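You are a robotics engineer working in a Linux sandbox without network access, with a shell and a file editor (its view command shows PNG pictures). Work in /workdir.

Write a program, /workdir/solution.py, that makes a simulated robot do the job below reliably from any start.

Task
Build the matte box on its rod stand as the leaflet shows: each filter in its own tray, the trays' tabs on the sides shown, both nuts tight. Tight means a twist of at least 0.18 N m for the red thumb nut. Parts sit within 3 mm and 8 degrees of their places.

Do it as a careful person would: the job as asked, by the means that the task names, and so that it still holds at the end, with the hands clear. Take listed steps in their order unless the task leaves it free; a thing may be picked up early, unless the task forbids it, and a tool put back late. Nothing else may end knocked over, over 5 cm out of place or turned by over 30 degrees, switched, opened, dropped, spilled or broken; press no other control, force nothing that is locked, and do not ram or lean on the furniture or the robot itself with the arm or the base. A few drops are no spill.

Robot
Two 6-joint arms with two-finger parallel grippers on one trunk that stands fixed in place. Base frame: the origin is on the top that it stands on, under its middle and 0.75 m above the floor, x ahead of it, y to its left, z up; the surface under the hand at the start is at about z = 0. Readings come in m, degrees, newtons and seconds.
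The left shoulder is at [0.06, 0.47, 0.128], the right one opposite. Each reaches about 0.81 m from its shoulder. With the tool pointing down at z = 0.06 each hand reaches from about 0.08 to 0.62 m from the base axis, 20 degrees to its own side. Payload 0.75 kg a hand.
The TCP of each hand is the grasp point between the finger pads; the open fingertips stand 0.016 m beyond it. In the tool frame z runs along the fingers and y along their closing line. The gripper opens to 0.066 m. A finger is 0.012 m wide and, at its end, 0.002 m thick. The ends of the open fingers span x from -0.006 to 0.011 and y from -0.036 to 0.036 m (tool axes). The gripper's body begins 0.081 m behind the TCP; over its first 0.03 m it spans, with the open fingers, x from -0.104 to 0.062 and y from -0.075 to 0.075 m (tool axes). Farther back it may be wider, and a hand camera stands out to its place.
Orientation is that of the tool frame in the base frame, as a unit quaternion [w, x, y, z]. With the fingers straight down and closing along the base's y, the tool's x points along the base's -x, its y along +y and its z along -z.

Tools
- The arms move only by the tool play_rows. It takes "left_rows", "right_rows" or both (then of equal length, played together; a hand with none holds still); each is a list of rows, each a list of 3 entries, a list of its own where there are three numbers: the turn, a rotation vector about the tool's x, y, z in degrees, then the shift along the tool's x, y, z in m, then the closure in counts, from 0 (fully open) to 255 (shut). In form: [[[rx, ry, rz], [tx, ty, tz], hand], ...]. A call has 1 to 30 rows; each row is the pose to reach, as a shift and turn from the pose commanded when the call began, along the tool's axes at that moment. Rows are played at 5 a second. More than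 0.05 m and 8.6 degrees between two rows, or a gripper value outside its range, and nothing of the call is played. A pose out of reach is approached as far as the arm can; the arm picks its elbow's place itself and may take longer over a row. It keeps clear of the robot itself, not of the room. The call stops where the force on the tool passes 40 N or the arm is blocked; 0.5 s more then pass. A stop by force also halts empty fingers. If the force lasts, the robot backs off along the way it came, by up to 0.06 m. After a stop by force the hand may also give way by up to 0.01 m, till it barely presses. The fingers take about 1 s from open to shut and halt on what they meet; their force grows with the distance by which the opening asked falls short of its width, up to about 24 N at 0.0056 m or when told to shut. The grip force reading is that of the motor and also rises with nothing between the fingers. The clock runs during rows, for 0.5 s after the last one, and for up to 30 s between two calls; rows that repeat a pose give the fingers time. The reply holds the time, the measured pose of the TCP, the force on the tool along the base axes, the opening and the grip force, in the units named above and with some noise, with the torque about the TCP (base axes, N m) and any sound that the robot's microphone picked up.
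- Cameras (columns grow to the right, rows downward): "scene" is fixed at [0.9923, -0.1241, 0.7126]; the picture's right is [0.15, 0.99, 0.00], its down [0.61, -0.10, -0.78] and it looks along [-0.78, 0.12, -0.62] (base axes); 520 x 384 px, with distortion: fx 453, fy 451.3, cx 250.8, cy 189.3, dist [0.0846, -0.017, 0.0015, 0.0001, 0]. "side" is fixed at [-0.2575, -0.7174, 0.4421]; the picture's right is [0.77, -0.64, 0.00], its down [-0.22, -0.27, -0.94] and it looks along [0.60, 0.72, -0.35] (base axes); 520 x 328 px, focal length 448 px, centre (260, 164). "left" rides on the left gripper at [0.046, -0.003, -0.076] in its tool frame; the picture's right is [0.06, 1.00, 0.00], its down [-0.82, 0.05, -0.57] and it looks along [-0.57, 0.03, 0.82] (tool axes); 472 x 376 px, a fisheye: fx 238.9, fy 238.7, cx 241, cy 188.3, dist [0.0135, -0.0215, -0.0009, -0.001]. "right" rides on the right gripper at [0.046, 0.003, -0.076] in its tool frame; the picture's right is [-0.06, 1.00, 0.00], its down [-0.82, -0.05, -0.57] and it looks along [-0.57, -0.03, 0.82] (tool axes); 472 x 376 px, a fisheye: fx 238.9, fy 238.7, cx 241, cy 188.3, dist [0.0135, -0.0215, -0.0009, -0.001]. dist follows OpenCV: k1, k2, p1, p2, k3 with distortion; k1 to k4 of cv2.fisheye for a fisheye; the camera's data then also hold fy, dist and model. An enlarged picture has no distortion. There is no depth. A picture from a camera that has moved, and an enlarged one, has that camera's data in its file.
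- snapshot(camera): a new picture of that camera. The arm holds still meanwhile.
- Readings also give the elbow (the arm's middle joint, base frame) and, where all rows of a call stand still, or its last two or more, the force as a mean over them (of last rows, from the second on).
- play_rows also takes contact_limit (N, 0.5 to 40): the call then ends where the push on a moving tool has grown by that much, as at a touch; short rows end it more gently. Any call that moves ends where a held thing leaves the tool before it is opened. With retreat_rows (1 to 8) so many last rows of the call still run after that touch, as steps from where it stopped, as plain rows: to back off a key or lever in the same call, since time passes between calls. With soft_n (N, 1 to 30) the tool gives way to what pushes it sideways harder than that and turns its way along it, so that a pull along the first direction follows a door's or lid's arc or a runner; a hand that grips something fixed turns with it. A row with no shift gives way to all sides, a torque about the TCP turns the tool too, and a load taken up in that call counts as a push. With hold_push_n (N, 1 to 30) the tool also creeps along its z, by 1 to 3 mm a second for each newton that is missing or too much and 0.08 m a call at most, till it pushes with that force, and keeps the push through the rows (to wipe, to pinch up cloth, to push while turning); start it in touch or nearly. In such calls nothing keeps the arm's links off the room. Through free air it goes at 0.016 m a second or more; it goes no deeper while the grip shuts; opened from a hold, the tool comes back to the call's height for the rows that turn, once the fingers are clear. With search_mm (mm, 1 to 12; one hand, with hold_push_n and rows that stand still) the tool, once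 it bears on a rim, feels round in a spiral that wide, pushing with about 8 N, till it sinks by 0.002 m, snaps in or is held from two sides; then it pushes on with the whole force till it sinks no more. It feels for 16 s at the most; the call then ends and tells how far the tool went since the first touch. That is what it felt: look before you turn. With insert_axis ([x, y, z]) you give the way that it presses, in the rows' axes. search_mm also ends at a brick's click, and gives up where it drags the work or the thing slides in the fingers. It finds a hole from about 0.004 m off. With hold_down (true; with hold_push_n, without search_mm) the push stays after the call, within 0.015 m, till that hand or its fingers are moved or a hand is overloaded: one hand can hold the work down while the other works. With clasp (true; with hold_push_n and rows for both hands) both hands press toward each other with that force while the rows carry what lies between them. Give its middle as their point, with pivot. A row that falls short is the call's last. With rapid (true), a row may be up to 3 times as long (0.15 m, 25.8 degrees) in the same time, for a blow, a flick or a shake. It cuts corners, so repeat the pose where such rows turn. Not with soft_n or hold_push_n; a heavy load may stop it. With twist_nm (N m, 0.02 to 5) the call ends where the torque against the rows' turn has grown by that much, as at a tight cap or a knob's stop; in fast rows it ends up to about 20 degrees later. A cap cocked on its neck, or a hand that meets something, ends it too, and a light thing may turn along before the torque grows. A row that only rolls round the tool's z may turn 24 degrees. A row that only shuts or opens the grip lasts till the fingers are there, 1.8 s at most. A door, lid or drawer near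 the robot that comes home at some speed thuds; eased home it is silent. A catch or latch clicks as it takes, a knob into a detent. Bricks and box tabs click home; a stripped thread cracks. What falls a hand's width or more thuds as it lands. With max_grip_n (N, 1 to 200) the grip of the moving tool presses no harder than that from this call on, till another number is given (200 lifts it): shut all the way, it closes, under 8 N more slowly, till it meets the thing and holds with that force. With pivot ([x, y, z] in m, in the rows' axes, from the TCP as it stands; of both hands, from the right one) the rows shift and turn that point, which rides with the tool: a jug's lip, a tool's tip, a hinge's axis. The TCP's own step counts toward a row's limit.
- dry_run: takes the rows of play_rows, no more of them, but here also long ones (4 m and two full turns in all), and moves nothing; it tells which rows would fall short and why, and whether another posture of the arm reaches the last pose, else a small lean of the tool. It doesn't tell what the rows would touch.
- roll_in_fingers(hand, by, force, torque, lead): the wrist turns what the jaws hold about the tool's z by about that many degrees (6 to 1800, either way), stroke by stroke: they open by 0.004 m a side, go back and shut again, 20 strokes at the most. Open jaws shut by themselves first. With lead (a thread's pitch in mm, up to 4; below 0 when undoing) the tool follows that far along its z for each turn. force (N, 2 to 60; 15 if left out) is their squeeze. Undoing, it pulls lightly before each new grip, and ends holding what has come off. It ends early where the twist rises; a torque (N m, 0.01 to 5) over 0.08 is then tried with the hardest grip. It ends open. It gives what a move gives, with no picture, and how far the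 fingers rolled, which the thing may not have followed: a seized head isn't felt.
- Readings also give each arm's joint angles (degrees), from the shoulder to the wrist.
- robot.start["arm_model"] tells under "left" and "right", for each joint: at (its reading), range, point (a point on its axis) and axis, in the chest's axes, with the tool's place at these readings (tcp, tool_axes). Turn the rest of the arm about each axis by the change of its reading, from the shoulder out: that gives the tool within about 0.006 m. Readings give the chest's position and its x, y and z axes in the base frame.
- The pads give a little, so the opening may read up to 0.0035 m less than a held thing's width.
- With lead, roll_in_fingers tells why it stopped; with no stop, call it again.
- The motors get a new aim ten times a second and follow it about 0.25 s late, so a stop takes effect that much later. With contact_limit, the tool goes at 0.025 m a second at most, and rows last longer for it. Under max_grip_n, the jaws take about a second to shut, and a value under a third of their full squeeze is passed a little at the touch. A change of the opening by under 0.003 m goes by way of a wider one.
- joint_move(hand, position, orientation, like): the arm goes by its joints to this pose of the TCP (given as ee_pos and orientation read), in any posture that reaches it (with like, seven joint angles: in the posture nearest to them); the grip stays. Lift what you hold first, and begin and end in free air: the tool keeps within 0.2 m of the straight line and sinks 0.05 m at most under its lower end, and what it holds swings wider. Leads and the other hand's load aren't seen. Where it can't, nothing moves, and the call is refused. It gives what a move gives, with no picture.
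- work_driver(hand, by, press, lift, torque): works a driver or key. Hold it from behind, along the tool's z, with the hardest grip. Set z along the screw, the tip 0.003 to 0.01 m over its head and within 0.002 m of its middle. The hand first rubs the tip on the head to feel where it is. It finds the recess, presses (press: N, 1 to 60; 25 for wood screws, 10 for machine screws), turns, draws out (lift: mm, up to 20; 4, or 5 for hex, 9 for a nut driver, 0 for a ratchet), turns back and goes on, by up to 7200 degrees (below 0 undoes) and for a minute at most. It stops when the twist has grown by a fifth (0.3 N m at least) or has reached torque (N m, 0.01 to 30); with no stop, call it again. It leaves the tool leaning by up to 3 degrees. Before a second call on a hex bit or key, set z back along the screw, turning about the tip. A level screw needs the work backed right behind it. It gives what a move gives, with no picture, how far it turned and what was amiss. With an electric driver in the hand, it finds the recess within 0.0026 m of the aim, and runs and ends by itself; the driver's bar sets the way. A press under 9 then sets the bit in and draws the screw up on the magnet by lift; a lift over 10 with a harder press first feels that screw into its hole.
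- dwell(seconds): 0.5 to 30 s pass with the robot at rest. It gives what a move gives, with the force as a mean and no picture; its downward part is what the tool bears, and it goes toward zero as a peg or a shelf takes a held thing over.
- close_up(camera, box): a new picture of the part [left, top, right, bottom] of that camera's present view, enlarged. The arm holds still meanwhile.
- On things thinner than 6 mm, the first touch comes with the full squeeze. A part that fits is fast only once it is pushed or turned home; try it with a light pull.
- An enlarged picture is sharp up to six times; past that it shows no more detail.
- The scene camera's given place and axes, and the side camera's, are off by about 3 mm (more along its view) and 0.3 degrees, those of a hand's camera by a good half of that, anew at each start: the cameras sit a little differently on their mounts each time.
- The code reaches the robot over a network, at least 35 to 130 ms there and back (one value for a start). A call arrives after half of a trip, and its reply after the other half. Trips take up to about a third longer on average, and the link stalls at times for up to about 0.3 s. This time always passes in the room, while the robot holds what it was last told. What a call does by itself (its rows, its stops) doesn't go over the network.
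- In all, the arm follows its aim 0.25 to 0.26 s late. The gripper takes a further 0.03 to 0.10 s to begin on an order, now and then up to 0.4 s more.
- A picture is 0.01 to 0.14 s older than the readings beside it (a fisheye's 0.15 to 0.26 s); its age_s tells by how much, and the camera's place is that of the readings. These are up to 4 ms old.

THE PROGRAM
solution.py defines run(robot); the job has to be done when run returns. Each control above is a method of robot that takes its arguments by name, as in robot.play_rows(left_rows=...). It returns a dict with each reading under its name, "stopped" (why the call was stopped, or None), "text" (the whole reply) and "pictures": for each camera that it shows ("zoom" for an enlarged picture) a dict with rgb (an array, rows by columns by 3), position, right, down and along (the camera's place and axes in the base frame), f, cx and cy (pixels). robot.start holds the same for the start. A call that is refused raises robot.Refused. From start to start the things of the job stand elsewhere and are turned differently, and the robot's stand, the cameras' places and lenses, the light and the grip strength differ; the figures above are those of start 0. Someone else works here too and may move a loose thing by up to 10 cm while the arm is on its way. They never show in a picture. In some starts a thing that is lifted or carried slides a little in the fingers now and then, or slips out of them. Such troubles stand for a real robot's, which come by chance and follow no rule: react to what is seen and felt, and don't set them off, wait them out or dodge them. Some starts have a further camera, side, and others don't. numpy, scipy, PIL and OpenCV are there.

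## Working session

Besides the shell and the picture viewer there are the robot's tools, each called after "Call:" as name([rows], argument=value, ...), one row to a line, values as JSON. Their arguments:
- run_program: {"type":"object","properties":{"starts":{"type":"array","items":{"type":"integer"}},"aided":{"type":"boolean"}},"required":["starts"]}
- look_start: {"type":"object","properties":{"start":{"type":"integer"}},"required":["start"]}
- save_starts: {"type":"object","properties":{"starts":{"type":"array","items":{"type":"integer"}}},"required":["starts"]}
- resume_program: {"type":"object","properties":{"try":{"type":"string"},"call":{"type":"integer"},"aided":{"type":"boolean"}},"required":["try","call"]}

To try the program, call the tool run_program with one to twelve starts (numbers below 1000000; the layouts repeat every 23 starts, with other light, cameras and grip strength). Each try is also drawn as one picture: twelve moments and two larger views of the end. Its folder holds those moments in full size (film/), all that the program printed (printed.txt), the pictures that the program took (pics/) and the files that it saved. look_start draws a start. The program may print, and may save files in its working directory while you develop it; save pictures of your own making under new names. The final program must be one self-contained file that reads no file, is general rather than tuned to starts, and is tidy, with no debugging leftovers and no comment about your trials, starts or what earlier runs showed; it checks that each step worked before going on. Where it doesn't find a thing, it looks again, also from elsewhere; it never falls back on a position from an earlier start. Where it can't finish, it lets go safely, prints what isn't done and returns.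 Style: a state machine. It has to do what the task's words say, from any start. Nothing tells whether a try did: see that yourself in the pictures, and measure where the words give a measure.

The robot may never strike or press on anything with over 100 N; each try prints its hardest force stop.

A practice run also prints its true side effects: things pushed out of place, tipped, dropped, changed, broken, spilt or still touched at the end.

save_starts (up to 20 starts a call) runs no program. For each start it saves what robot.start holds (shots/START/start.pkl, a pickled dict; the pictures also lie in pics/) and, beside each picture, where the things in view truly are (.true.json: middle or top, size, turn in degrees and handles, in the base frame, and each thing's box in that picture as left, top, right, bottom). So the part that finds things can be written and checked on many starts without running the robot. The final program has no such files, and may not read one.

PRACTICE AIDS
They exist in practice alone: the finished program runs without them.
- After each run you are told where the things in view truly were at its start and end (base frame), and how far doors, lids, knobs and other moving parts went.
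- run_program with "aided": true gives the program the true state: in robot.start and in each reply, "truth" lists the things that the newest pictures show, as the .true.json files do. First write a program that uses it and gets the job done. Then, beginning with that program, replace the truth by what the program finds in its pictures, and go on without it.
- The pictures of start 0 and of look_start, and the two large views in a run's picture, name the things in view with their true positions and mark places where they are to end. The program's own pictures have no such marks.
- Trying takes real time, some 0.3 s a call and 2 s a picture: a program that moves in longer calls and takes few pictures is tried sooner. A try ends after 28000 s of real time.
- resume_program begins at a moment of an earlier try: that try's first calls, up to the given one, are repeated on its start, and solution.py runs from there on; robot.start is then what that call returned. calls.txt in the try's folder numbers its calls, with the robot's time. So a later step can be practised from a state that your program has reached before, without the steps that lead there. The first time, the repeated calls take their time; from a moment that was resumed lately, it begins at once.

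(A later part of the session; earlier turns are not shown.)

```bash
cd /workdir; cat src/g_world.py
```

```text
# ---------------------------------------------------------------- the world: things, free ways and looks

DOWN = np.diag([-1.0, 1.0, -1.0])
UNKNOWN = Shape([box(-340, 160, -450, 450, -400, 140)])


class Thing:
    """A shape that lies on the board or rides on a hand. A firm one is known well enough to steer by."""

    def __init__(self, name, shape, T=None, firm=False):
        self.name, self.shape, self.firm = name, shape, firm
        self.link, self.holder, self.grip = None if T is None else Link(T), None, None
        self.last_seen = None

    @property
    def chain(self):
        return ([self.holder.tool] if self.holder else []) + [self.link]

    @property
    def T(self):
        return self.holder.T @ self.link.T if self.holder else self.link.T

    @property
    def middle(self):
        return apply(self.T, self.shape.middle)

    def put(self, T, holder=None):
        self.link, self.holder = Link(inv(holder.T) @ T if holder else T), holder

    def lose(self):
        self.last_seen, self.link, self.holder, self.firm = self.middle, None, None, False


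def on_board(x, y, degrees=-90):
    return shift(x * MM, y * MM, 0) @ turn("z", degrees)


def ground(points, rim=0.0):
    """The height of the board or the table under these points."""
    return np.where((np.abs(points[..., :2]) < BOARD.high[:2] + rim).all(-1), 0.0, TABLE)


class Obstacles:
    def __init__(self, solids):
        self.shapes = [shape for shape, _ in solids]
        self.backs = [inv(T) for _, T in solids]
        self.middles = np.array([apply(T, shape.middle) for shape, T in solids])
        self.radii = np.array([shape.radius for shape in self.shapes])

    def clearance(self, solids, enough=0.03):
        for shape, T in solids:
            enough = min(enough, apply(T, shape.points)[:, 2].min() - TABLE)
            middle = apply(T, shape.middle)
            for k in np.flatnonzero(np.linalg.norm(self.middles - middle, axis=1) - self.radii < shape.radius + enough):
                other, inside = self.shapes[k], apply(self.backs[k], middle)
                if np.linalg.norm(inside - np.clip(inside, other.low, other.high)) < shape.radius + enough:
                    enough = clearance(shape, other, self.backs[k] @ T, enough)
        return enough


class World(Driver):
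    """Knows where things are, keeps the arms clear of them, and looks at them."""

    def __init__(self, robot):
        super().__init__(robot)
        self.board = Thing("board", BOARD, np.eye(4), True)
        self.stand = Thing("rod stand", STAND, on_board(-110, -5), True)
        self.leaflet = Thing("leaflet", LEAFLET, np.eye(4), True)
        self.blue = Thing("blue tray", TRAY, on_board(-160, 150), True)
        self.yellow = Thing("yellow tray", TRAY, on_board(-160, 208, 90), True)
        self.orange = Thing("orange filter", FILTER, on_board(-160, 262), True)
        self.grey = Thing("grey filter", FILTER, on_board(-160, 312), True)
        self.housing, self.hood, self.flag = Thing("housing", HOUSING), Thing("hood", HOOD), Thing("flag", FLAG)
        self.nuts = [Thing("first nut", NUT), Thing("second nut", NUT)]
        self.racks = {thing: Thing("rack", TRAY_RACK if thing.shape is TRAY else FILTER_RACK, thing.T, True)
                      for thing in (self.blue, self.yellow, self.orange, self.grey)}
        self.everything = [self.board, self.stand, self.leaflet, self.blue, self.yellow, self.orange, self.grey,
                           self.housing, self.hood, self.flag, *self.nuts, *self.racks.values(),
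                           Thing("flag holder", FLAG_HOLDER, on_board(10, -235.2), True),
                           Thing("flag rest", FLAG_REST, on_board(10, -295.4), True)]

    @property
    def things(self):
        return [thing for thing in self.everything if thing.link is not None]

    @property
    def trunk(self):
        return [(ARM_BASE, arm.base @ shift(*arm.kin.shoulder)) for arm in self.arms] + [(POLE, self.left.base)]

    def other(self, arm):
        return self.right if arm is self.left else self.left

    def held(self, arm):
        return next((thing for thing in self.everything if thing.holder is arm), None)

    # ---- free ways

    def obstacles(self, arm, without=(), alone=False, more=()):
        other = self.other(arm)
        solids = [(t.shape, t.T) for t in self.things if t.holder is not arm and t not in without and not (alone and t.holder)]
        solids += self.trunk
        if any(thing.link is None and thing.last_seen is None for thing in (self.housing, self.hood)):
            solids.append((UNKNOWN, np.eye(4)))
        return Obstacles(solids + list(more) + ([] if alone else other.parts(other.now, other.width)))

    def moving(self, arm, q, width=None, load=True):
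        """What moves with the hand, but for the upper arm."""
        solids = arm.parts(q, arm.width if width is None else width)[:4]
        return solids + [(t.shape, solids[2][1] @ t.link.T) for t in self.things if load and t.holder is arm]

    def between(self, arm, a, b, step=(0.012, 5)):
        distance, angle = gap(arm.model(a), arm.model(b))
        n = 1 + int(max(distance / step[0], angle / step[1], np.abs(b - a).max() / DEG / step[1]))
        return [a + (b - a) * k / n for k in range(1, n + 1)]

    def route(self, arm, goal, margin=0.025, widening=0.25):
        """The corners of a free way from the present posture to another, or None. Its margin is less near its ends."""
        obstacles, ends = self.obstacles(arm), [arm.now, goal]
        places = np.array([arm.model(q)[:3, 3] for q in ends])
        room = np.array([obstacles.clearance(self.moving(arm, q)) for q in ends]) - 3 * MM

        def free(q):
            need = min(margin, (room + widening * np.linalg.norm(places - arm.model(q)[:3, 3], axis=1)).min())
            return arm.kin.ease(q) > -3 and obstacles.clearance(self.moving(arm, q), need + MM) >= need

        nodes, known, random = list(ends), {}, np.random.default_rng(1)
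        for attempt in range(6):
            while True:
                costs = np.linalg.norm((np.array(nodes)[:, None] - np.array(nodes)) * (1, 1, 1, 0.5, 0.5, 0.2), axis=2) + 0.05
                for (i, j), is_free in known.items():
                    costs[i, j] = costs[j, i] = costs[i, j] if is_free else 0
                before = dijkstra(costs, indices=0, return_predecessors=True)[1]
                if before[1] < 0:
                    break
                way = [1]
                while way[0]:
                    way.insert(0, before[way[0]])
                for i, j in zip(way, way[1:]):
                    if (i, j) not in known:
                        known[i, j] = known[j, i] = all(free(q) for q in random.permutation(self.between(arm, nodes[i], nodes[j])))
                    if not known[i, j]:
                        break
                else:
                    return [nodes[k] for k in way[1:]]
            poses = [shift(0, 0, 0.04 * (attempt + 1)) @ arm.model(q) for q in ends]
            poses += [arm.model(q) @ shift(0, 0, -0.04 * (attempt + 1)) for q in ends]
            for _ in range(10):
                T = arm.model(ends[0] + (ends[1] - ends[0]) * random.choice([0, 0, 1, 1, random.random()]))
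                inward = unit((apply(arm.base, arm.kin.shoulder) - T[:3, 3]) * (1, 1, 0))
                way = UP * random.uniform(0.03, 0.2) + inward * random.uniform(0, 0.1) + random.normal(0, 0.02 * attempt, 3)
                poses.append(shift(*way) @ T)
            nodes += [q for q in (arm.posture_for(T, exact=False) for T in poses) if q is not None and free(q)]
        return self.route(arm, goal, 0.015, 0.03) if widening > 0.1 else None

    def travel(self, arm, goal, pace=1.0):
        """Goes to a posture by a free way; tells whether it got there."""
        corners = self.route(arm, goal)
        if corners is None:
            return False
        if arm.aim is None or arm.adrift:
            self.anchor(arm)
        arm.bias = np.zeros(6)
        path = [q for a, b in zip([arm.now] + corners, corners) for q in self.between(arm, a, b, (0.035 * pace, 7 * pace))]
        done = self.follow(arm, path)
        return bool(done and gap(arm.T, arm.pose_at(goal))[0] < 0.02)

    def slide(self, arm, T, step=0.01, **options):
        """Moves the tool along a straight line."""
        here = arm.T
        distance, angle = gap(here, T)
        n = 1 + int(max(distance / step, angle / 4))
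        path = [arm.posture_for(blend(here, T, k / n)) for k in range(1, n + 1)]
        return all(q is not None for q in path) and self.follow(arm, path, exact=True, **options)

    def park(self, arm):
        """Folds the arm back over its own base."""
        side = np.sign(arm.kin.shoulder[1])
        postures = [np.array([side * waist, -35, 100, 0, 100, 0]) * DEG for waist in (10, 45, 80)]
        if min(np.abs(q - arm.now).max() for q in postures) < 5 * DEG:
            return True
        obstacles = self.obstacles(arm)
        return any(obstacles.clearance(self.moving(arm, q)) > 0.02 and self.travel(arm, q) for q in postures)

    def visit(self, arm, goal):
        """Travels; the other arm makes way if need be."""
        other = self.other(arm)
        if goal is None:
            return False
        crowded = Obstacles(other.parts(other.now, other.width)).clearance(self.moving(arm, goal)[2:4], 0.03) < 0.025
        if self.held(other) is None and (crowded or self.route(arm, goal) is None):
            self.park(other)
        return self.travel(arm, goal)

    # ---- looks

    def view_posture(self, arm, point, wishes, seen=None, but=None, avoid=()):
        """The first posture from which the camera sees a point. A wish is (heading, dip, distance, roll)."""
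        other = self.other(arm)
        busy = self.held(other) is not None
        obstacles = self.obstacles(arm, alone=not busy, more=avoid)
        solids = [(t.shape, t.T) for t in self.things if t not in (self.board, but)] + other.parts(other.now, other.width) * busy
        best = (0.3, None)
        for azimuth, dip, distance, roll in wishes:
            sight = turn("z", azimuth) @ turn("y", dip)
            R = (sight @ turn("x", roll) @ turn("y", -70))[:3, :3] @ DOWN
            eye = point - distance * sight[:3, 0]
            q = arm.posture_for(pose(R, eye - R @ arm.mount.T[:3, 3]), exact=False)
            if arm.kin.ease(q) < 4:
                continue
            shown = np.ones(1 if seen is None else len(seen), bool)
            for shape, T in solids if seen is not None else ():
                shown &= ~shape.blocks(apply(inv(T), seen), apply(inv(T), eye))
            if shown.mean() > best[0] and obstacles.clearance(self.moving(arm, q, OPEN)) >= 0.025:
                best = (shown.mean(), q)
                if shown.mean() > 0.8:
                    break
        return best[1]

    def bodies(self, fitted):
        bodies = [Body(t.shape, t.chain, t.firm or t in fitted) for t in self.things]
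        for arm in self.arms:
            bodies += [Body(shape, [arm.tool, Link(inv(arm.model(arm.q)) @ T)], False) for shape, T in arm.parts(arm.q, arm.width)]
        bodies += [Body(shape, [Link(T)], False) for shape, T in self.trunk]
        return bodies

    def picture(self, arm, data, fitted=()):
        arm.read(arm.now, camera_pose(data) @ inv(arm.given_mount), 1.0)
        picture = Picture(data, [arm.tool, arm.mount], self.bodies(fitted))
        picture.arm, picture.tool = arm, arm.tool
        return picture

    def snapshot(self, arm, fitted=()):
        return self.picture(arm, self.call("snapshot", camera=arm.name)["pictures"][arm.name], fitted)

    def close_up(self, arm, points, fitted=()):
        """An enlarged picture of the region of these points, or None if they lie outside the view."""
        view = Picture(arm.lens, [Link(arm.tool.T), arm.mount])
        uv = view.pixels(points)
        uv = uv[view.inside(uv, 0)]
        if not len(uv):
            return None
        half = np.clip(np.ptp(uv, axis=0).max() / 2 + 6, 38, view.size.min() / 2 - 2)
        u, v = np.clip((uv.min(0) + uv.max(0)) / 2, half + 1, view.size - half - 1)
        reply = self.call("close_up", camera=arm.name, box=[int(u - half), int(v - half), int(u + half), int(v + half)])
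        return self.picture(arm, reply["pictures"]["zoom"], fitted)

    def learn(self, fit):
        """Keeps what a fit tells of the hands' true poses."""
        for arm in self.arms:
            if arm.tool in fit.columns:
                spread = fit.spread(arm.tool)
                arm.last_fix = (arm.q, arm.tool.T, spread)
                if spread[:3].max() < 2.5 and spread[3:].max() < 0.5:
                    k, axes = fit.columns[arm.tool], np.kron(np.eye(2), arm.tool.T[:3, :3])
                    covariance = axes @ fit.covariance[k:k + 6, k:k + 6] @ axes.T + np.diag(np.r_[[1.2] * 3, [0.25] * 3] * UNITS) ** 2
                    apart = [fix for fix in arm.fixes if np.abs(fix[0] - arm.q).max() > 4 * DEG]
                    arm.fixes = apart[-30:] + [(arm.q, arm.tool.T, np.linalg.inv(covariance))]
        calibrate(self.arms)

    def orient(self, arm):
        """Takes a picture and finds the hand's true pose from the firm things in it."""
        picture, tool, rough = self.snapshot(arm), arm.tool, arm.spread[1] > 0.9
        fit = None if rough else Fit([picture], (4, 2.5, 1.5, 1), 7)
        if rough or fit.merit() < 0.55:
            starts = [tool.T] * (not rough)
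            for degrees, tolerance in ((8, 6), (3, 3)) if rough else ((2, 3),):
                tool.T = tool.expected
                aim_camera(picture, tool, degrees, np.arange(-(degrees // 3), degrees // 3 + 1) * 3, tolerance)
                starts.append(tool.T)
            fit = best_fit([picture], tool, starts, (6, 4, 2.5, 1.5, 1), 7, shakes=(12, 6) if rough else ())
        picture.sure = fit.merit() > (0.55 if rough else 0.42)
        note("orient", picture, fit)
        if picture.sure:
            self.learn(fit)
        else:
            tool.T = tool.expected
        return picture

    def fit_mount(self, arm):
        """Finds how the camera sits on the hand from the fingers in its picture."""
        arm.mount.trust(((1.4, 1.4, 2.5), 0.2))
        picture = Picture(arm.lens, [arm.mount], [Body(FINGERS[s], [Link(shift(0, s * arm.width / 2, 0))]) for s in SIDES])
        marks, maps = marks_of([picture], 3), picture.orientation_maps(4)
        points = np.vstack([apply(inv(arm.mount.T) @ m.body.T, m.points[m.outline]) for m in marks])
        bins = direction_bins(np.vstack([m.project()[1][m.outline] for m in marks]))
        shifts = np.array(list(product(range(-5, 6), range(-5, 6), (-4, 0, 4)))) * MM
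        u, v = np.round(picture.lens(points - shifts[:, None])).astype(int).transpose(2, 0, 1)
        arm.mount.T = arm.mount.T @ shift(*shifts[maps[bins, v, u].sum(1).argmax()])
        Fit([picture], (3, 2, 1, 1), 3)
        arm.mount.trust(None)

    def find_board(self):
        """The likely places of the robot in the board's frame, from the fixed cameras; the best first."""
        place, cameras = Link(np.eye(4)), [name for name in ("scene", "side") if name in self.robot.start["pictures"]]
        bodies = [Body(t.shape, [place, t.link], t.firm) for t in self.things]
        for arm in self.arms:
            bodies += [Body(shape, [Link(inv(arm.base) @ T)], False) for shape, T in arm.parts(arm.now, arm.width)]
        shots = [self.call("snapshot", camera=name)["pictures"][name] for name in cameras]
        pictures = [Picture(data, [Link(camera_pose(data))], bodies) for data in shots]
        poses = [shift(x, y, -TABLE) @ turn("z", a) for x in (0.33, 0.48) for y in (-0.15, 0, 0.15) for a in range(-16, 17, 4)]
        guesses = []
        for T in distinct(search(pictures, place, poses, 0.16, 0.005, 4), 0.03, 5, 3):
            place.T = T
            place.trust(((20, 20, 1), (0.1, 0.1, 3)))
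            guesses.append((Fit(pictures, (4, 2.5, 1.5)).support(width=1.8)[0], inv(place.T)))
        return [T for _, T in sorted(guesses, key=lambda guess: -guess[0])]

    def rebase(self, base):
        for arm in self.arms:
            arm.base, arm.offsets, arm.fixes, arm.last_fix = base, np.zeros(6), [], None
            arm.doubt = np.diag(np.r_[np.array([8, 8, 1, 0.1, 0.1, 0.5]) * UNITS, JOINT_SPREAD] ** 2)
            arm.renew()
```

```bash
cd /workdir; cat src/gg_find.py
```

```text
# ---------------------------------------------------------------- finding the loose things

BENCH = (-0.33, 0.15, -0.43, 0.43)
POSTURES = {HOUSING: [np.eye(4)], HOOD: [np.eye(4)], FLAG: [turn("y", a) for a in (0, 24, 35)],
            TRAY: [turn("y", 90), turn("y", -90)], FILTER: [turn("y", 90)],
            NUT: [np.eye(4), turn("y", 180)] + [turn("z", a) @ turn("y", b) for b in (90, 55, 25) for a in range(0, 360, 45)]}


def lying(shape, R, x, y):
    """The pose of a shape that is turned so and touches the ground with its middle over this place."""
    T = shift(x, y) @ R @ shift(*-shape.middle)
    points = apply(T, shape.samples)
    return shift(0, 0, (ground(points) - points[:, 2]).max()) @ T


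def settled(shape, T):
    """The pose put exactly on the ground, and level if it is nearly so."""
    level = lean(T) < (6 if shape is NUT else 2.5)
    return lying(shape, turn("z", heading(T)) if level else pose(T[:3, :3]), *apply(T, shape.middle)[:2])


def on_level(picture, uv, height):
    """Where the rays through these pixels meet a level plane."""
    rays, eye = picture.rays(uv), picture.T[:3, 3]
    return eye + rays * ((eye[2] - height) / np.maximum(-rays[:, 2:], 0.05))


def mask_known(picture):
    """Leaves free those pixels that show neither a known thing nor the far room."""
    width, height = picture.size
    uv = np.stack(np.meshgrid(np.arange(1.5, width, 4), np.arange(1.5, height, 4)), -1)
    points = on_level(picture, uv, MM)
    free = picture.inside(uv.reshape(-1, 2), 1) & (np.linalg.norm(points - picture.T[:3, 3], axis=1) < 0.75)
    free[free] = ~picture.hidden(points[free])
    picture.free = np.kron(free.reshape(uv.shape[:2]), np.ones((4, 4), bool))[:height, :width]


def strange_edges(picture):
    """Points just over the board at which the picture shows an edge that nothing known explains."""
    edges = cv2.Canny(picture.image.astype(np.uint8), 45, 90) > 0
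    v, u = np.nonzero(edges & (cv2.erode(picture.free.astype(np.uint8), np.ones((7, 7), np.uint8), borderValue=0) > 0))
    uv = np.c_[np.r_[0, u], np.r_[0, v]]
    rim = np.abs((np.abs(on_level(picture, uv, -4 * MM)[:, :2]) - BOARD.high[:2]).max(1)) < 0.012
    return on_level(picture, uv, 0.035)[~rim]


def red_pixels(picture):
    r, g, b = picture.image.transpose(2, 0, 1)
    return (r - g > 0.27 * r + 8) & (g - b < 0.4 * (r - g))


def silhouette(picture, shape, T):
    mask = np.zeros(picture.rgb.shape[:2], np.uint8)
    for piece in shape.pieces:
        cv2.fillConvexPoly(mask, cv2.convexHull(np.round(picture.pixels(apply(T, piece.points))).astype(np.int32)), 1)
    return mask > 0


class Finder(World):
    def cells(self, x0, x1, y0, y1, step=0.03):
        """Places just over the ground at which a loose thing could lie."""
        cells = np.array(list(product(np.arange(x0, x1, step), np.arange(y0, y1, step), [0.015])))
        solids = [(t.shape, t.T) for t in self.things if t is not self.board] + self.trunk
        return cells[np.min([shape.distance(apply(inv(T), cells)) for shape, T in solids], 0) > 5 * MM]

    def outlooks(self, arm, cells, reach):
        """Postures high over the table, each with the cells that the camera sees from there."""
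        obstacles, shoulder = self.obstacles(arm, alone=True), apply(arm.base, arm.kin.shoulder)
        things = [Body(t.shape, [Link(t.T)]) for t in self.things if t is not self.board and t.holder is None]
        for azimuth, out, leaning in product(range(-100, 101, 20), (0.14, 0.24, 0.34, 0.44, 0.52), (0, 25)):
            T = shift(*shoulder[:2], 0.235) @ turn("z", azimuth) @ shift(out) @ turn("y", -leaning) @ pose(DOWN)
            q = arm.posture_for(T, exact=False)
            if arm.kin.ease(q) > 4 and obstacles.clearance(self.moving(arm, q, OPEN, load=False)) >= 0.025:
                fingers = [Body(shape, [Link(P)]) for shape, P in arm.parts(q, OPEN)[:2]]
                view = Picture(arm.lens, [Link(T), arm.mount], things + fingers)
                seen = view.inside(view.pixels(cells), 25) & (np.linalg.norm(cells - view.T[:3, 3], axis=1) < reach)
                seen[seen] = ~view.hidden(cells[seen])
                yield arm, q, seen

    def scan(self, cells, pictures, reach, most):
        """Adds pictures from new places above until most of these cells have been seen."""
        need = np.ones(len(cells), bool)
        options = [option for arm in self.arms if not self.held(arm) for option in self.outlooks(arm, cells, reach)]
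        for _ in range(most):
            options = [(arm, q, seen) for arm, q, seen in options if (need & seen).mean() > 0.02
                       and all(gap(arm.model(q) @ arm.mount.T, p.T)[0] > 0.07 for p in pictures)]
            if not options or need.mean() < 0.1:
                break
            gains = [(need & seen).sum() * (1 - 0.08 * np.abs(q - arm.now).max()) for arm, q, seen in options]
            arm, q, seen = options.pop(int(np.argmax(gains)))
            self.grip(arm, OPEN)
            if self.visit(arm, q):
                picture = self.orient(arm)
                picture.chain = [Link(arm.tool.T, (1.5, 0.3) if picture.sure else arm.spread), arm.mount]
                pictures.append(picture)
                note("scan", picture)
                need[seen] &= picture.hidden(cells[seen])

    def busy_tiles(self, pictures, region):
        """The middles of the tiles of a region that show strange edges, those with the most first."""
        x0, x1, y0, y1 = region
        tiles = np.array(list(product(np.arange(x0 + 0.045, x1, 0.09), np.arange(y0 + 0.045, y1, 0.09))))
        lengths = np.zeros(len(tiles))
        for picture in pictures:
            mask_known(picture)
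            points = strange_edges(picture)
            pitch = np.linalg.norm(points - picture.T[:3, 3], axis=1) / picture.focal[0]
            nearness = np.exp(-(np.linalg.norm(tiles[:, None] - points[:, :2], axis=2) / 0.08) ** 4)
            lengths = np.maximum(lengths, nearness @ pitch)
        return [tiles[k] for k in np.argsort(-lengths) if lengths[k] > 0.09]

    def recognise(self, shape, pictures, places, postures):
        """The pose at which a shape fits the pictures best, and how well."""
        link, found = Link(np.eye(4)), []
        others = {p: [Body(b.shape, b.chain, False) for b in p.bodies] for p in pictures}

        def views(point):
            def shown(p):
                u, v = np.clip(p.pixels(around(point, 0.04)) + 0.5, 0, p.size - 1).astype(int).T
                return p.free[v, u].mean() / np.linalg.norm(p.T[:3, 3] - point)
            return [p for p in sorted(pictures, key=shown)[-3:] if shown(p) > 0.5]

        for x, y in places:
            near = views(np.array([x, y, shape.middle[2]]))
            for p in near:
                p.bodies = [Body(shape, [link])]
            poses = [lying(shape, turn("z", a) @ R, x, y) for R in postures for a in range(0, 360, 12)]
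            found += search(near, link, poses, 0.1, 0.005, 6)[:12]
        best = (0.0, None)
        for T in distinct(sorted(found, key=lambda item: -item[0]), 0.02, 20, 5):
            middle = apply(T, shape.middle)
            near = views(middle)
            for p in near:
                p.bodies = others[p] + [Body(shape, [link])]
            link.T = T = lying(shape, pose(T[:3, :3]), *middle[:2])
            link.trust(((15, 15, 8), 8))
            over_edge = np.ptp(ground(apply(T, shape.points), -0.01)) > 0
            tips = [turn(axis, a) for axis in "xy" for a in (-8, 8)] * bool(over_edge)
            starts = [T] + [lying(shape, tip @ pose(T[:3, :3]), *middle[:2]) for tip in tips]
            fit = best_fit(near, link, starts, (7, 4, 2.5, 1.5), 6, enough=0.74)
            note("candidate", link.T, fit.merit(link), fit.support(link))
            best = max(best, (fit.merit(link) * min(1.0, fit.support(link)[1] / 50), link.T), key=lambda item: item[0])
        for p in pictures:
            p.bodies = others[p]
        return best

    def red_places(self, pictures):
        """Where something red of a nut's size lies; the surest first."""
        sightings = []
        for picture in pictures:
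            _, _, stats, centres = cv2.connectedComponentsWithStats((picture.free & red_pixels(picture)).astype(np.uint8))
            for area, centre in zip(stats[1:, cv2.CC_STAT_AREA], centres[1:]):
                point = on_level(picture, centre, 8 * MM + ground(on_level(picture, centre, 8 * MM)))[0]
                distance = np.linalg.norm(point - picture.T[:3, 3])
                size = area * (distance / picture.focal[0]) ** 2 / (np.pi * 0.013 ** 2)
                if 0.2 < size < 2:
                    sightings.append((min(size, 1) / distance, point))
        places = []
        for _, point in sorted(sightings, key=lambda item: -item[0]):
            if all(np.linalg.norm(point - other) > 0.024 for other in places):
                places.append(point)
        return places

    def find(self, things, region):
        """Looks over a region, and again from other places, till these things are found; tells whether all are."""
        pictures, cells = [], self.cells(*region)
        for attempt in range(3):
            self.scan(cells, pictures, 0.38 if attempt else 0.47, 3 if attempt else 7)
            for thing in things:
                tiles = self.busy_tiles(pictures, region)
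                if thing.link is not None:
                    continue
                if thing.shape is NUT:
                    places = [p for p in self.red_places(pictures) if all(
                        np.linalg.norm(p - nut.middle) > 0.024 for nut in self.nuts if nut.link is not None)]
                    merit, T = (1.0, shift(*places[0][:2], ground(places[0]))) if places else (0.0, None)
                else:
                    merit, T = self.recognise(thing.shape, pictures, tiles[:10 + 4 * attempt], POSTURES[thing.shape])
                note("found", thing, merit, T)
                if merit > 0.6:
                    thing.put(settled(thing.shape, T))
                    for picture in pictures:
                        picture.bodies.append(Body(thing.shape, thing.chain, False))
            if all(thing.link is not None for thing in things):
                return True
            tiles, cells = self.busy_tiles(pictures, region)[:5], self.cells(*region)
            if tiles and not attempt and any(t.link is None and t.shape is not NUT for t in things):
                cells = cells[np.linalg.norm(cells[:, None, :2] - tiles, axis=2).min(1) < 0.08]
        return False

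    def look_at(self, thing, dips, distances):
        """Brings a free hand's camera to where it sees a thing; gives that arm, or None."""
        seen = apply(thing.T, thing.shape.middle + 0.4 * (around((0, 0, 0), 1) * (thing.shape.high - thing.shape.low)))
        for arm in sorted(self.arms, key=lambda arm: np.linalg.norm(apply(arm.base, arm.kin.shoulder) - thing.middle)):
            out = thing.middle - apply(arm.base, arm.kin.shoulder)
            wishes = [(np.arctan2(out[1], out[0]) / DEG + swing, dip, distance, 0)
                      for distance in distances for dip in dips for swing in (0, 30, -30, 60, -60, 90, -90)]
            if self.held(arm) is None and self.visit(arm, self.view_posture(arm, thing.middle, wishes, seen, but=thing)):
                self.grip(arm, OPEN)
                return arm
        return None

    def posture_of_nut(self, arm, nut):
        """Finds in a close-up how a nut lies; tells whether it is there."""
        self.orient(arm)
        picture = self.close_up(arm, around(nut.middle, 0.032))
        if picture is None:
            return False
        count, labels, stats, centres = cv2.connectedComponentsWithStats(red_pixels(picture).astype(np.uint8))
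        area = np.pi * (0.013 * picture.focal[0] / np.linalg.norm(nut.middle - picture.T[:3, 3])) ** 2
        blobs = [k for k in range(1, count) if stats[k, cv2.CC_STAT_AREA] > 0.25 * area]
        if not blobs:
            return False
        k = min(blobs, key=lambda k: np.linalg.norm(centres[k] - picture.pixels(nut.middle)))
        blob = cv2.fillConvexPoly(np.zeros(labels.shape, np.uint8), cv2.convexHull(cv2.findNonZero((labels == k).astype(np.uint8))), 1) > 0
        link, found = Link(np.eye(4)), []
        picture.chain = [Link(picture.T)]
        picture.bodies = [Body(b.shape, b.chain, False) for b in picture.bodies if nut.link not in b.chain] + [Body(NUT, [link])]
        for R in POSTURES[NUT]:
            link.T = nut.T
            for _ in range(2):
                link.T = lying(NUT, R, *on_level(picture, centres[k], apply(link.T, NUT.middle)[2])[0, :2])
            link.trust(((5, 5, 1.5), 10), pose(link.T[:3, :3].T, NUT.middle))
            fit = Fit([picture], (14, 8, 4, 2), 7)
            drawn = silhouette(picture, NUT, link.T)
            found.append((fit.merit(link, 2) + (drawn & blob).sum() / (drawn | blob).sum(), link.T))
        merit, T = max(found, key=lambda item: item[0])
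        nut.put(settled(NUT, T))
        note("nut", nut, picture, link, found)
        return merit > 1.2
```

```bash
cd /workdir; cat src/h_plan.py
```

```text
# ---------------------------------------------------------------- grips, and choosing among them

PINCH = np.array([4.2, 0.0, 13.0]) * MM
BACK_OFF = 0.04
RISE = 0.035


class Grip:
    """A way to hold a thing (mm, degrees). Leaning above zero puts the camera under the wrist."""

    def __init__(self, point, closing, leaning, thickness, opening, cost=0.0):
        y = unit(closing)
        z = turn(y, -leaning)[:3, :3] @ -UP
        R = np.c_[np.cross(y, z), y, z]
        self.T = pose(R, np.array(point) * MM - R @ PINCH)
        self.thickness, self.opening, self.leaning, self.cost = thickness * MM, opening * MM, leaning, cost
        self.release = self.thickness + 9 * MM

    def solids(self, T, back=0.0):
        T = T @ self.T @ shift(0, 0, -back)
        return [(FINGERS[s], T @ shift(0, s * self.opening / 2, 0)) for s in SIDES] + [(HAND, T)]


def both_ways(point, axis, leanings, thickness, opening, cost=0.0, best=0):
    return [Grip(point, s * np.eye(3)["xy".index(axis)], a, thickness, opening, cost + 0.08 * abs(a - best))
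            for s in SIDES for a in leanings]


def nut_grips(leaning):
    return [Grip((0, 0, 9), turn("z", a)[:3, 0], leaning, 26, opening, 0.08 * abs(leaning - 20) + (opening < 40))
            for a in range(0, 360, 15) for opening in (46, 35)]


LEANINGS = (0, 12, -12, 24, -24, 36, -36, 48, -48)
GRIPS = {
    HOUSING: both_ways((11, 0, 100.5), "x", LEANINGS, 4.7, 34),
    TRAY: both_ways((0, 64.5, 117), "y", LEANINGS + (58, -58), 27, 46, best=-30),
    FILTER: both_ways((0, 0, 93), "x", LEANINGS, 4, 24),
    HOOD: both_ways((1.9, 0, 112), "x", LEANINGS, 19, 42) + both_ways((1.9, 0, 112), "y", LEANINGS, 44, 64, 2),
    FLAG: both_ways((-37, 0, 31), "y", LEANINGS, 40, 60) + both_ways((-37, 0, 32), "x", LEANINGS, 16, 32, 2),
}
NUT_GRIPS = [nut_grips(leaning) for leaning in (15, -15, 25, -25, 35, -35, 45, -45, 55, 0)]
CORNER_GRIPS = [Grip((0, s * 36, 88), (u, 0, 0), s * u * a, 4, 24, 0.02 * a)
                for s in SIDES for u in SIDES for a in (45, 60, 75, 88)]


class Stop:
    """A pose at which an arm takes a thing up or lets it go, and how far it rises straight from there."""

    def __init__(self, world, arm, thing, T, rise=RISE, letting_go=False):
        self.arm, self.thing, self.T, self.rise, self.letting_go = arm, thing, T, rise, letting_go
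        self.obstacles, self.eases, self.rooms = world.obstacles(arm, [thing], alone=True), {}, {}

    def postures(self, grip):
        poses = [self.T @ grip.T, self.T @ grip.T @ shift(0, 0, -BACK_OFF), shift(0, 0, self.rise) @ self.T @ grip.T]
        return [self.arm.posture_for(T, exact=False) for T in poses]

    def ease(self, grip):
        if grip not in self.eases:
            postures = self.postures(grip)
            ease = min(self.arm.kin.ease(q) for q in postures)
            self.eases[grip] = ease if ease < 0 or np.ptp(postures, axis=0).max() < 60 * DEG else -90.0
        return self.eases[grip]

    def room(self, grip):
        if grip not in self.rooms:
            width = grip.release if self.letting_go else grip.opening
            parts = [self.arm.parts(q, width) for q in self.postures(grip)]
            self.rooms[grip] = min(min(self.obstacles.clearance(solids[:2], 0.006), self.obstacles.clearance(solids[2:4], 0.012) - 0.004)
                                   for solids in parts)
        return self.rooms[grip]


def best_grip(grips, stops, beat=-np.inf):
    """The merit of the grip that suits all these stops best, and that grip; None if none has more merit than asked."""
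    hopes = []
    for grip in grips:
        ease = 15.0
        for stop in stops:
            ease = min(ease, stop.ease(grip)) if ease > 2 else ease
        if ease > 2:
            hopes.append((ease - grip.cost, grip))
    best = None
    for hope, grip in sorted(hopes, key=lambda item: -item[0]):
        if hope <= beat:
            break
        room = 0.008
        for stop in stops:
            room = min(room, stop.room(grip)) if room > 0.5 * MM else room
        merit = hope - 1.5 * max(0.0, 4 - room / MM)
        if room > 0.5 * MM and merit > beat:
            best, beat = grip, merit
    return beat, best


class Leg:
    """One carry: the arm, its grip, and the pose to which the thing goes."""

    def __init__(self, merit=-np.inf, start=None, grip=None, goal=None, kind=None, then=None):
        self.merit, self.grip, self.goal, self.kind, self.then = merit, grip, goal, kind, then
        if start is not None:
            self.arm, self.thing, self.rise = start.arm, start.thing, start.rise


def best_of(legs):
    return max(legs, key=lambda leg: leg.merit, default=Leg())


class Seat:
    """Where a part belongs on its host: the pose there (mm), the height at which it meets its guides, the points of
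    it that meet them first, the play there, and the height at which it is let go."""

    def __init__(self, thing, host, place, entry, mates, play, drop=0, degrees=0):
        self.thing, self.host, self.local = thing, host, shift(*np.array(place) * MM) @ turn("z", degrees)
        self.entry, self.mates, self.play, self.drop = entry * MM, np.array(mates) * MM, np.array(play) * MM, drop * MM
        self.loose = 6 * MM * (thing.shape is NUT)

    @property
    def T(self):
        return self.host.T @ self.local

    @property
    def stud(self):
        return self.host.T @ shift(*self.local[:3, 3])

    def turn_to(self, T):
        """Takes the heading of this pose, for a part that may sit either way round."""
        if self.thing.shape in (NUT, FILTER):
            degrees = heading(inv(self.T) @ T)
            self.local = self.local @ turn("z", degrees if self.thing.shape is NUT else 180 * round(degrees / 180))

    def above(self, height):
        return self.T @ shift(0, 0, height)

    def offset(self, height=0.0):
        """How far the mating points are from where they should be at this height, along the part's axes."""
        return apply(inv(self.above(height)) @ self.thing.T, self.mates) - self.mates

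    @property
    def engaged(self):
        """Whether the part is in its guides."""
        offset = self.offset()
        return np.abs(offset[:, :2]).max() < 4 * MM and offset[:, 2].min() < self.entry


class Planner(Finder):
    def carry(self, thing, start, end, kind):
        """The best leg between two stops. A nut may arrive turned any way."""
        if thing.shape is not NUT:
            merit, grip = best_grip(GRIPS[thing.shape], [start, end])
            return Leg(merit, start, grip, end.T, kind)
        best = Leg()
        for grips in NUT_GRIPS:
            merit, first = best_grip(grips, [start], best.merit)
            other, second = best_grip(grips, [end], best.merit) if first else (0, None)
            if second:
                best = Leg(min(merit, other), start, first, end.T @ second.T @ inv(first.T), kind)
        return best

    def rests(self, thing):
        """Free places between the two arms at which a thing may be put down."""
        obstacles = self.obstacles(self.left, [thing, self.board], alone=True)
        shoulders = np.array([T[:2, 3] for _, T in self.trunk[:2]])
        places = sorted(product(np.arange(-0.238, 0.03, 0.02), np.arange(-0.22, 0.23, 0.02)),
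                        key=lambda place: np.linalg.norm(shoulders - place, axis=1).max())
        poses = [self.stand.T @ shift(0.024, 0, 0.04) @ turn("z", a) for a in (90, -90) if thing is self.housing]
        for degrees in (0,) if thing.shape is NUT else range(0, 360, 45):
            chosen = []
            for place in places:
                T = shift(*place) @ turn("z", degrees)
                if (len(chosen) < (8 if thing.shape is NUT else 3) and all(gap(T, other)[0] > 0.07 for other in chosen)
                        and (ground(apply(T, thing.shape.points), -0.005) == 0).all()
                        and obstacles.clearance([(thing.shape, shift(0, 0, 0.01) @ T)], 0.02) > (0.019 if thing.shape is NUT else 0.011)):
                    chosen.append(T)
            poses += chosen
        return poses

    def by_way_of_rest(self, thing, starts, ends):
        best = Leg()
        for T in self.rests(thing):
            takes = [Stop(self, arm, thing, T) for arm in self.arms]
            second = best_of(self.carry(thing, take, end, "fit") for take, end in zip(takes, ends))
            if second.merit > best.merit:
                first = best_of(self.carry(thing, start, take, "rest") for start, take in zip(starts, takes))
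                first.merit = min(first.merit, second.merit + 1)
                best = best_of([best, first])
        return best

    def meeting(self, thing, giver, grip, taker, other):
        """The best pose in the air at which one hand can take a thing from the other, and its merit."""
        best = (-np.inf, None)
        for x, y, z, degrees in product((-0.2, -0.12), (0.0, 0.07, 0.14), (0.17,), range(0, 360, 30)):
            T = shift(x, y, z) @ turn("z", degrees)
            postures = [(arm, arm.posture_for(T @ g.T @ shift(0, 0, -back), exact=False))
                        for arm, g in ((giver, grip), (taker, other)) for back in (0, BACK_OFF)]
            ease = min(arm.kin.ease(q) for arm, q in postures)
            if ease > max(best[0], 2):
                solids = [arm.parts(q, 0.03)[:4] for arm, q in postures[::2]]
                if (self.obstacles(giver, [thing], alone=True).clearance(solids[0] + solids[1]) > 0.02
                        and Obstacles(solids[0]).clearance(solids[1][3:]) > 0.025):
                    best = (ease, T)
        return best

    def by_way_of_hands(self, thing, start, end):
        """A leg that ends in the other hand. A filter may arrive either way round."""
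        best = Leg()
        for degrees in (0, 180):
            goal = Stop(self, end.arm, thing, end.T @ turn("z", degrees), end.rise, True)
            for grip, other in product(CORNER_GRIPS, GRIPS[FILTER]):
                merit = min(best_grip([grip], [start])[0], best_grip([other], [goal])[0] + 2)
                if merit > best.merit and all(Obstacles(grip.solids(shift(0, 0, 1), a)).clearance(other.solids(shift(0, 0, 1), b)) > 0.01
                                              for a, b in ((0, 0), (0, BACK_OFF), (BACK_OFF, 0))):
                    ease, T = self.meeting(thing, start.arm, grip, end.arm, other)
                    best = best_of([best, Leg(min(merit, ease), start, grip, T, "pass", Leg(0, goal, other, goal.T, "fit"))])
        return best

    def ends(self, seat, thing):
        return [Stop(self, arm, thing, seat.above(seat.drop), seat.entry + 0.022 - seat.drop, True) for arm in self.arms]

    def pair_off(self, one, other):
        """Gives each stud the nut that is easiest to bring to it."""
        merits = []
        for _ in range(2):
            legs = [self.plan(seat) for seat in (one, other)]
            merits.append(min(leg.merit - 5 * (leg.kind != "fit") for leg in legs))
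            if merits[-1] > 5 or merits[-1] > merits[0]:
                return
            one.thing, other.thing = other.thing, one.thing

    def out_of_the_way(self, seat, studs):
        """A leg that moves a nut which the mounted housing would put out of reach, or None."""
        starts = {stud.thing: [Stop(self, arm, stud.thing, stud.thing.T) for arm in self.arms] for stud in studs}
        self.everything.append(Thing("housing", HOUSING, seat.T))
        legs = []
        for nut, stops in starts.items():
            later = (self.carry(nut, Stop(self, end.arm, nut, nut.T), end, "fit") for stud in studs for end in self.ends(stud, nut))
            if not any(leg.merit > 3 for leg in later):
                legs.append(self.by_way_of_rest(nut, stops, self.ends(studs[0], nut)))
        self.everything.pop()
        return best_of(legs) if best_of(legs).merit > 3 else None

    def plan(self, seat):
        """The next leg on a part's way to its seat."""
        thing = seat.thing
        rise = seat.entry + 0.015 - seat.offset()[:, 2].min() if seat.engaged else RISE
        starts = [Stop(self, arm, thing, thing.T, rise) for arm in self.arms]
        ends = self.ends(seat, thing)
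        best = best_of(self.carry(thing, start, end, "fit") for start, end in zip(starts, ends))
        if best.merit < 5:
            if thing.shape is FILTER:
                detour = best_of(self.by_way_of_hands(thing, start, end) for start, end in zip(starts, ends[::-1]))
            else:
                detour = self.by_way_of_rest(thing, starts, ends) if thing.shape in (HOUSING, HOOD, NUT) else Leg()
            best = detour if detour.merit > best.merit + 4 else best
        return best


def seats_of(kit):
    """The steps of the leaflet, in its order."""
    def ends(x, y):
        return [(x, -y, 0), (x, y, 0)]

    return [Seat(kit.housing, kit.stand, (-18, 0, 40), 20.5, ends(-32, 28), (0.7, 0.7)),
            *(Seat(nut, kit.stand, (-50, y, 46), 14.5, [(0, 0, 0)], (1.5, 1.5), 7) for nut, y in zip(kit.nuts, (28, -28))),
            Seat(kit.blue, kit.housing, (19, 0, 6), 100, ends(0, 56), (0.7, 1.0)),
            Seat(kit.grey, kit.blue, (0, 0, 5.4), 100.6, ends(0, 50), (0.7, 1.0), 9),
            Seat(kit.yellow, kit.housing, (32.9, 0, 6), 100, ends(0, 56), (0.7, 1.0), degrees=180),
            Seat(kit.orange, kit.yellow, (0, 0, 5.4), 100.6, ends(0, 50), (0.7, 1.0), 9),
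            Seat(kit.hood, kit.housing, (73.95, 0, 6), 100, ends(-30.15, 56), (0.8, 1.0)),
            Seat(kit.flag, kit.hood, (38.9, 0, 105), 17, ends(-37, 16), (0.5, 0.6))]
```

```bash
cd /workdir; cat src/i_skills.py
```

```text
# ---------------------------------------------------------------- skills: taking, carrying, fitting and screwing

HELD = ((4, 0.7, 4), (2, 6, 2))
LOOSE = ((6, 6, 1), (1.5, 1.5, 4))
GUIDED = ((1.5, 1.5, 4), (1.5, 1.5, 1))
SEATED = ((0.5, 0.6, 0.2), (0.15, 0.3, 0.5))


class Setback(Exception):
    """A step did not work out."""


def require(condition, what):
    if not condition:
        raise Setback(what)


class Hands(Planner):
    def go(self, arm, goal):
        arrived = self.visit(arm, goal)
        self.check_hold(arm)
        require(arrived, f"the {arm.name} arm found no way")

    def holds(self, arm, grip):
        return max(grip.thickness - 4 * MM, 1.8 * MM) < arm.width < grip.thickness + 4 * MM

    def check_hold(self, arm):
        thing = self.held(arm)
        if thing is not None and not self.holds(arm, thing.grip):
            thing.lose()
            raise Setback(f"the {thing.name} slipped out of the fingers")

    def tool_for(self, thing, T):
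        return T @ inv(thing.link.T)

    # ---- measuring

    def measure(self, arms, thing, spread, spots=None, host=None, guesses=()):
        """Fits the hands and a thing to wide pictures and to close-ups of it, or of spots on it; tells whether it was seen."""
        wide, link, things = [self.orient(arm) for arm in arms], thing.link, [thing, host]
        if thing.holder:
            about = inv(link.T) @ shift(*PINCH)
            nudges = [turn("y", a) for a in (4, -4, 9, -9)] + [shift(x * MM, 0, z * MM) for x, z in ((0, 5), (5, 0), (-5, 0))]
        else:
            about = pose(link.T[:3, :3].T, thing.shape.middle)
            nudges = [shift(*way) for way in around((0, 0, 0), 1.2 * MM * np.array(spread[0])) if np.abs(way).max() > 3 * MM]
        link.trust(spread, about)
        if host is not None:
            host.link.trust(SEATED, pose(None, host.shape.middle))
        for picture in wide:
            picture.bodies = self.bodies(things)
        starts = [link.T, *guesses] + [link.T @ about @ nudge @ inv(about) for nudge in nudges]
        coarse = best_fit(wide, link, starts, (6, 4, 2.5, 1.5), 5, enough=0.75)
        note("coarse", coarse, link)
        close = []
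        for picture in wide:
            regions = [apply(thing.T, thing.shape.points)] if spots is None else [
                around(spot, 0.018) for spot in apply(thing.T, spots) if not picture.hidden(around(spot, 6 * MM)).all()]
            close += [self.close_up(picture.arm, region, things) for region in regions]
        pictures = wide + [picture for picture in close if picture is not None]
        fit = Fit(pictures, (8, 5, 3, 1.5, 1), 7)
        seen = fit.merit(link, 1.5) > 0.5
        note("measure", thing, fit, pictures, host)
        if seen:
            self.learn(fit)
        else:
            for free in fit.columns:
                free.T = free.expected
        for free in filter(None, things):
            free.link.trust(None)
        return seen

    # ---- taking and leaving

    def reach(self, arm, T, back):
        """Comes straight to a pose from a short way off, with a correction on the way."""
        before = shift(*back) @ T
        require(self.slide(arm, before, rest=False), "the hand was stopped on its way in")
        error = pose_error(arm.T, before)
        self.correct(arm, error)
        self.slide(arm, T, step=0.005)
        note("reach", error / UNITS, pose_error(arm.T, T) / UNITS)
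        return gap(arm.T, T)[0] < 4 * MM

    def approach(self, arm, thing, grip):
        """Brings the open hand in front of a thing and measures it from there; tells whether it was seen."""
        start = arm.posture_for(thing.T @ grip.T @ shift(0, 0, -BACK_OFF), exact=False)
        require(start is not None, f"the {thing.name} is out of reach")
        roomy = self.obstacles(arm, alone=thing.holder is None).clearance(arm.parts(start, OPEN)[:2]) > 8 * MM
        self.grip(arm, OPEN if roomy else grip.opening)
        self.go(arm, start)
        if thing.holder:
            self.check_hold(thing.holder)
            return self.measure([arm, thing.holder], thing, HELD)
        return self.measure([arm], thing, GUIDED if thing.firm else LOOSE)

    def close_on(self, arm, thing, grip):
        """Moves in on a thing that has just been measured, and shuts the fingers on it."""
        self.grip(arm, grip.opening)
        T = thing.T @ grip.T
        self.slide(arm, T @ shift(0, 0, -BACK_OFF))
        if self.reach(arm, T, -0.022 * T[:3, 2]):
            self.grip(arm, 0.0, max_grip_n=200)
            note("gripped", arm.width / MM, arm.squeeze, pose_error(arm.T, T) / UNITS)
            if self.holds(arm, grip):
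                thing.put(thing.T, arm)
                thing.link.T[1, 3] -= (thing.link.T @ grip.T)[1, 3]
                thing.grip, thing.firm = grip, False
                return
        self.withdraw(arm, grip.opening)
        raise Setback(f"the fingers missed the {thing.name}")

    def lift(self, arm, height):
        self.slide(arm, shift(0, 0, height) @ arm.T)
        self.check_hold(arm)

    def withdraw(self, arm, width):
        """Opens the fingers and draws the hand back along them."""
        thing = self.held(arm)
        if thing is not None:
            thing.put(thing.T)
        self.grip(arm, width)
        self.slide(arm, arm.T @ shift(0, 0, -BACK_OFF))

    def set_down(self, thing, T):
        arm = thing.holder
        self.go(arm, arm.posture_for(self.tool_for(thing, shift(0, 0, 0.03) @ T), exact=False))
        self.measure([arm], thing, HELD)
        self.reach(arm, self.tool_for(thing, shift(0, 0, -MM) @ T), 0.012 * UP)
        self.check_hold(arm)
        self.withdraw(arm, thing.grip.opening)
        thing.put(shift(*thing.T[:2, 3], T[2, 3]) @ turn("z", heading(thing.T)))

    def hand_over(self, thing, T, taker, grip):
        giver, opening = thing.holder, thing.grip.opening
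        self.go(giver, giver.posture_for(self.tool_for(thing, T), exact=False))
        require(self.approach(taker, thing, grip), f"the {thing.name} wasn't seen in the hand")
        self.close_on(taker, thing, grip)
        self.withdraw(giver, opening)
        self.check_hold(taker)

    # ---- fitting a part into its seat

    def watch(self, seat, arm):
        """Brings this arm's camera to where it sees the part meet its guides."""
        thing, worker = seat.thing, seat.thing.holder
        spots = apply(seat.above(seat.entry), seat.mates)
        seen = np.vstack([around(spot + 4 * MM * UP, 7 * MM) for spot in spots])
        low = worker.posture_for(self.tool_for(thing, seat.above(seat.drop)), exact=False)
        side = np.sign(arm.kin.shoulder[1])
        wishes = [(-side * azimuth, dip, distance, 0) for distance in (0.17, 0.2, 0.24, 0.29, 0.35)
                  for azimuth, dip in ((55, 45), (70, 45), (40, 45), (55, 30), (85, 45), (70, 30), (40, 30), (90, 30), (110, 35))]
        goal = self.view_posture(arm, spots.mean(0), wishes, seen, avoid=[] if low is None else self.moving(worker, low))
        if goal is not None:
            self.grip(arm, OPEN)
        return goal is not None and self.travel(arm, goal)

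    def posture_over(self, seat, height, x=0.0, y=0.0):
        """The posture that holds the part so far (mm) from the mouth of its guides."""
        T = seat.above(seat.entry + height * MM) @ shift(x * MM, y * MM)
        q = seat.thing.holder.posture_for(self.tool_for(seat.thing, T))
        require(q is not None, f"the {seat.thing.name}'s place is out of reach")
        return q

    def hover(self, seat, tries):
        """Comes down to just over the guides, always the same way, till the readings show the part in line."""
        arm = seat.thing.holder
        for _ in range(tries):
            line = [self.posture_over(seat, height) for height in (9, 7, 5, 3)]
            self.follow(arm, [line[0] - np.sign(line[-1] - line[0]) * 0.5 * DEG] * 2 + line[:1] + line, exact=True)
            self.check_hold(arm)
            offset = seat.offset(seat.entry + 3 * MM)
            note("hover", offset.ravel() / MM)
            if (np.abs(offset) < np.r_[0.6 * seat.play, 1.2 * MM]).all():
                return
            self.correct(arm, pose_error(arm.T, arm.pose_at(line[-1])))

    def press_in(self, seat):
        """Bears lightly on the guides' mouth and feels about on it; tells whether the part went in."""
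        arm = seat.thing.holder
        moves = [[(height, 0, 0) for height in (2, 1, 0, -1.5, -3.5, -5.5)]]
        moves += [[(-4.5, r * np.cos(a), r * np.sin(a)) for a in np.arange(13) * np.pi / 6] + [(-5.5, 0, 0)] for r in (1.2, 2.2)]
        for move in moves:
            self.follow(arm, [self.posture_over(seat, *step) for step in move], exact=True, rest=False)
            self.check_hold(arm)
            offset = seat.offset(seat.entry)
            note("pressed", offset.ravel() / MM)
            if offset[:, 2].max() < -3 * MM:
                return True
        return False

    def lower(self, seat):
        """Runs the part down its guides in short steps; tells whether it went all the way."""
        thing, arm = seat.thing, seat.thing.holder
        top, bottom = seat.offset()[:, 2].mean(), seat.drop - 2 * MM * (seat.drop == 0)
        for height in np.linspace(top, bottom, 2 + int(abs(top - bottom) / 0.02))[1:]:
            self.slide(arm, self.tool_for(thing, seat.above(height)), step=0.005, rest=False)
            self.check_hold(arm)
            note("lowered", height / MM, seat.offset(height).ravel() / MM, self.reply[arm.name + "_ft_force"])
            if seat.offset(height)[:, 2].mean() > 5 * MM:
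                return False
        return True

    def fit_in(self, seat):
        """Lines the held part up over its guides, lowers it into them and lets it go."""
        thing, arm = seat.thing, seat.thing.holder
        self.go(arm, self.posture_over(seat, 22))
        eyes = [arm] + [self.other(arm)] * self.watch(seat, self.other(arm))
        host = None if seat.host is self.stand else seat.host

        def look():
            seen = self.measure(eyes, thing, HELD, seat.mates, host)
            require(seen, f"the {thing.name} wasn't seen in the hand")

        look()
        for attempt in range(4):
            self.hover(seat, 2)
            look()
            self.hover(seat, 3)
            if self.press_in(seat):
                look()
                if seat.offset(seat.entry)[:, 2].max() < -1.5 * MM and self.lower(seat):
                    self.slide(arm, arm.T)
                    return self.withdraw(arm, thing.grip.release)
            self.lift(arm, 8 * MM - seat.offset(seat.entry)[:, 2].min())
        raise Setback(f"the {thing.name} didn't enter its guides")

    # ---- screwing a nut down

    def swing(self, seat):
        """The arm, its grip and the headings, clockwise, of the longest free stroke round a stud."""
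        best, headings = (0, None, None, []), np.arange(540, -180, -10)
        for arm in self.arms:
            obstacles = self.obstacles(arm, [seat.thing], alone=True)
            for leaning in (12, -12, 20, -20, 28, -28, 36, -36):
                grip, free, run, last = Grip((0, 0, 9), (1, 0, 0), leaning, 26, 36), {}, [], None
                for degrees in headings:
                    q = arm.posture_for(seat.stud @ turn("z", degrees) @ grip.T, exact=False)
                    if degrees % 360 not in free:
                        parts = arm.parts(q, grip.opening) if arm.kin.ease(q) > 3 else None
                        free[degrees % 360] = parts is not None and min(
                            obstacles.clearance(parts[:2], 0.006) + 0.003, obstacles.clearance(parts[2:4], 0.008)) > 0.005
                    if not free[degrees % 360]:
                        run = []
                    else:
                        run = run + [degrees] if run and np.abs(q - last).max() < 25 * DEG else [degrees]
                    last = q
                    if len(run) - 0.03 * abs(leaning) > best[0]:
                        best = (len(run) - 0.03 * abs(leaning), arm, grip, run)
        return best[1:]

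    def screw(self, seat):
        """Turns a nut that sits on its stud, stroke by stroke, till it is down and tight."""
        nut = seat.thing
        arm, grip, headings = self.swing(seat)
        require(len(headings) > 3, f"there is no room to turn the {nut.name}")
        note("swing", arm.name, grip.leaning, headings[0], headings[-1])
        height = seat.offset()[0, 2]

        def tool(degrees):
            return seat.stud @ shift(0, 0, height) @ turn("z", degrees) @ grip.T

        def sweep(a, b, **options):
            path = [arm.posture_for(tool(degrees)) for degrees in np.linspace(a, b, 1 + int(np.ceil(abs(b - a) / 7)))]
            require(all(q is not None for q in path) and self.follow(arm, path[1:], **options), f"turning the {nut.name} was stopped")

        first, last, middle = headings[0], headings[-1], headings[len(headings) // 2]
        self.grip(arm, grip.opening)
        self.go(arm, arm.posture_for(tool(middle) @ shift(0, 0, -BACK_OFF), exact=False))
        require(self.measure([arm], nut, GUIDED), f"the {nut.name} wasn't seen on its stud")
        height = seat.offset()[0, 2]
        self.reach(arm, tool(middle), -0.022 * tool(middle)[:3, 2])
        sweep(middle, first)
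        down = 0
        for stroke in range(int(3000 / (first - last))):
            self.grip(arm, 0.0, max_grip_n=10)
            note("shut", arm.width / MM, arm.squeeze, pose_error(arm.T, tool(first)) / UNITS)
            sweep(first, last, rest=False)
            twist = (arm.base[:3, :3] @ self.reply[arm.name + "_wrist_torque"])[2]
            note("stroke", stroke, "twist", twist, "height", height / MM, arm.width / MM, arm.squeeze, pose_error(arm.T, tool(last)) / UNITS)
            height = max(height - (first - last) / 360 * MM, 0.0)
            self.grip(arm, grip.opening)
            sweep(last, first)
            if stroke % 4 == 3:
                self.measure([arm], nut, GUIDED)
                height = max(seat.offset()[0, 2], 0.0)
                note("nut height", seat.offset() / MM)
                down = down + 1 if height < 0.7 * MM else 0
                if down == 2:
                    break
        sweep(first, middle)
        self.withdraw(arm, grip.opening)
```

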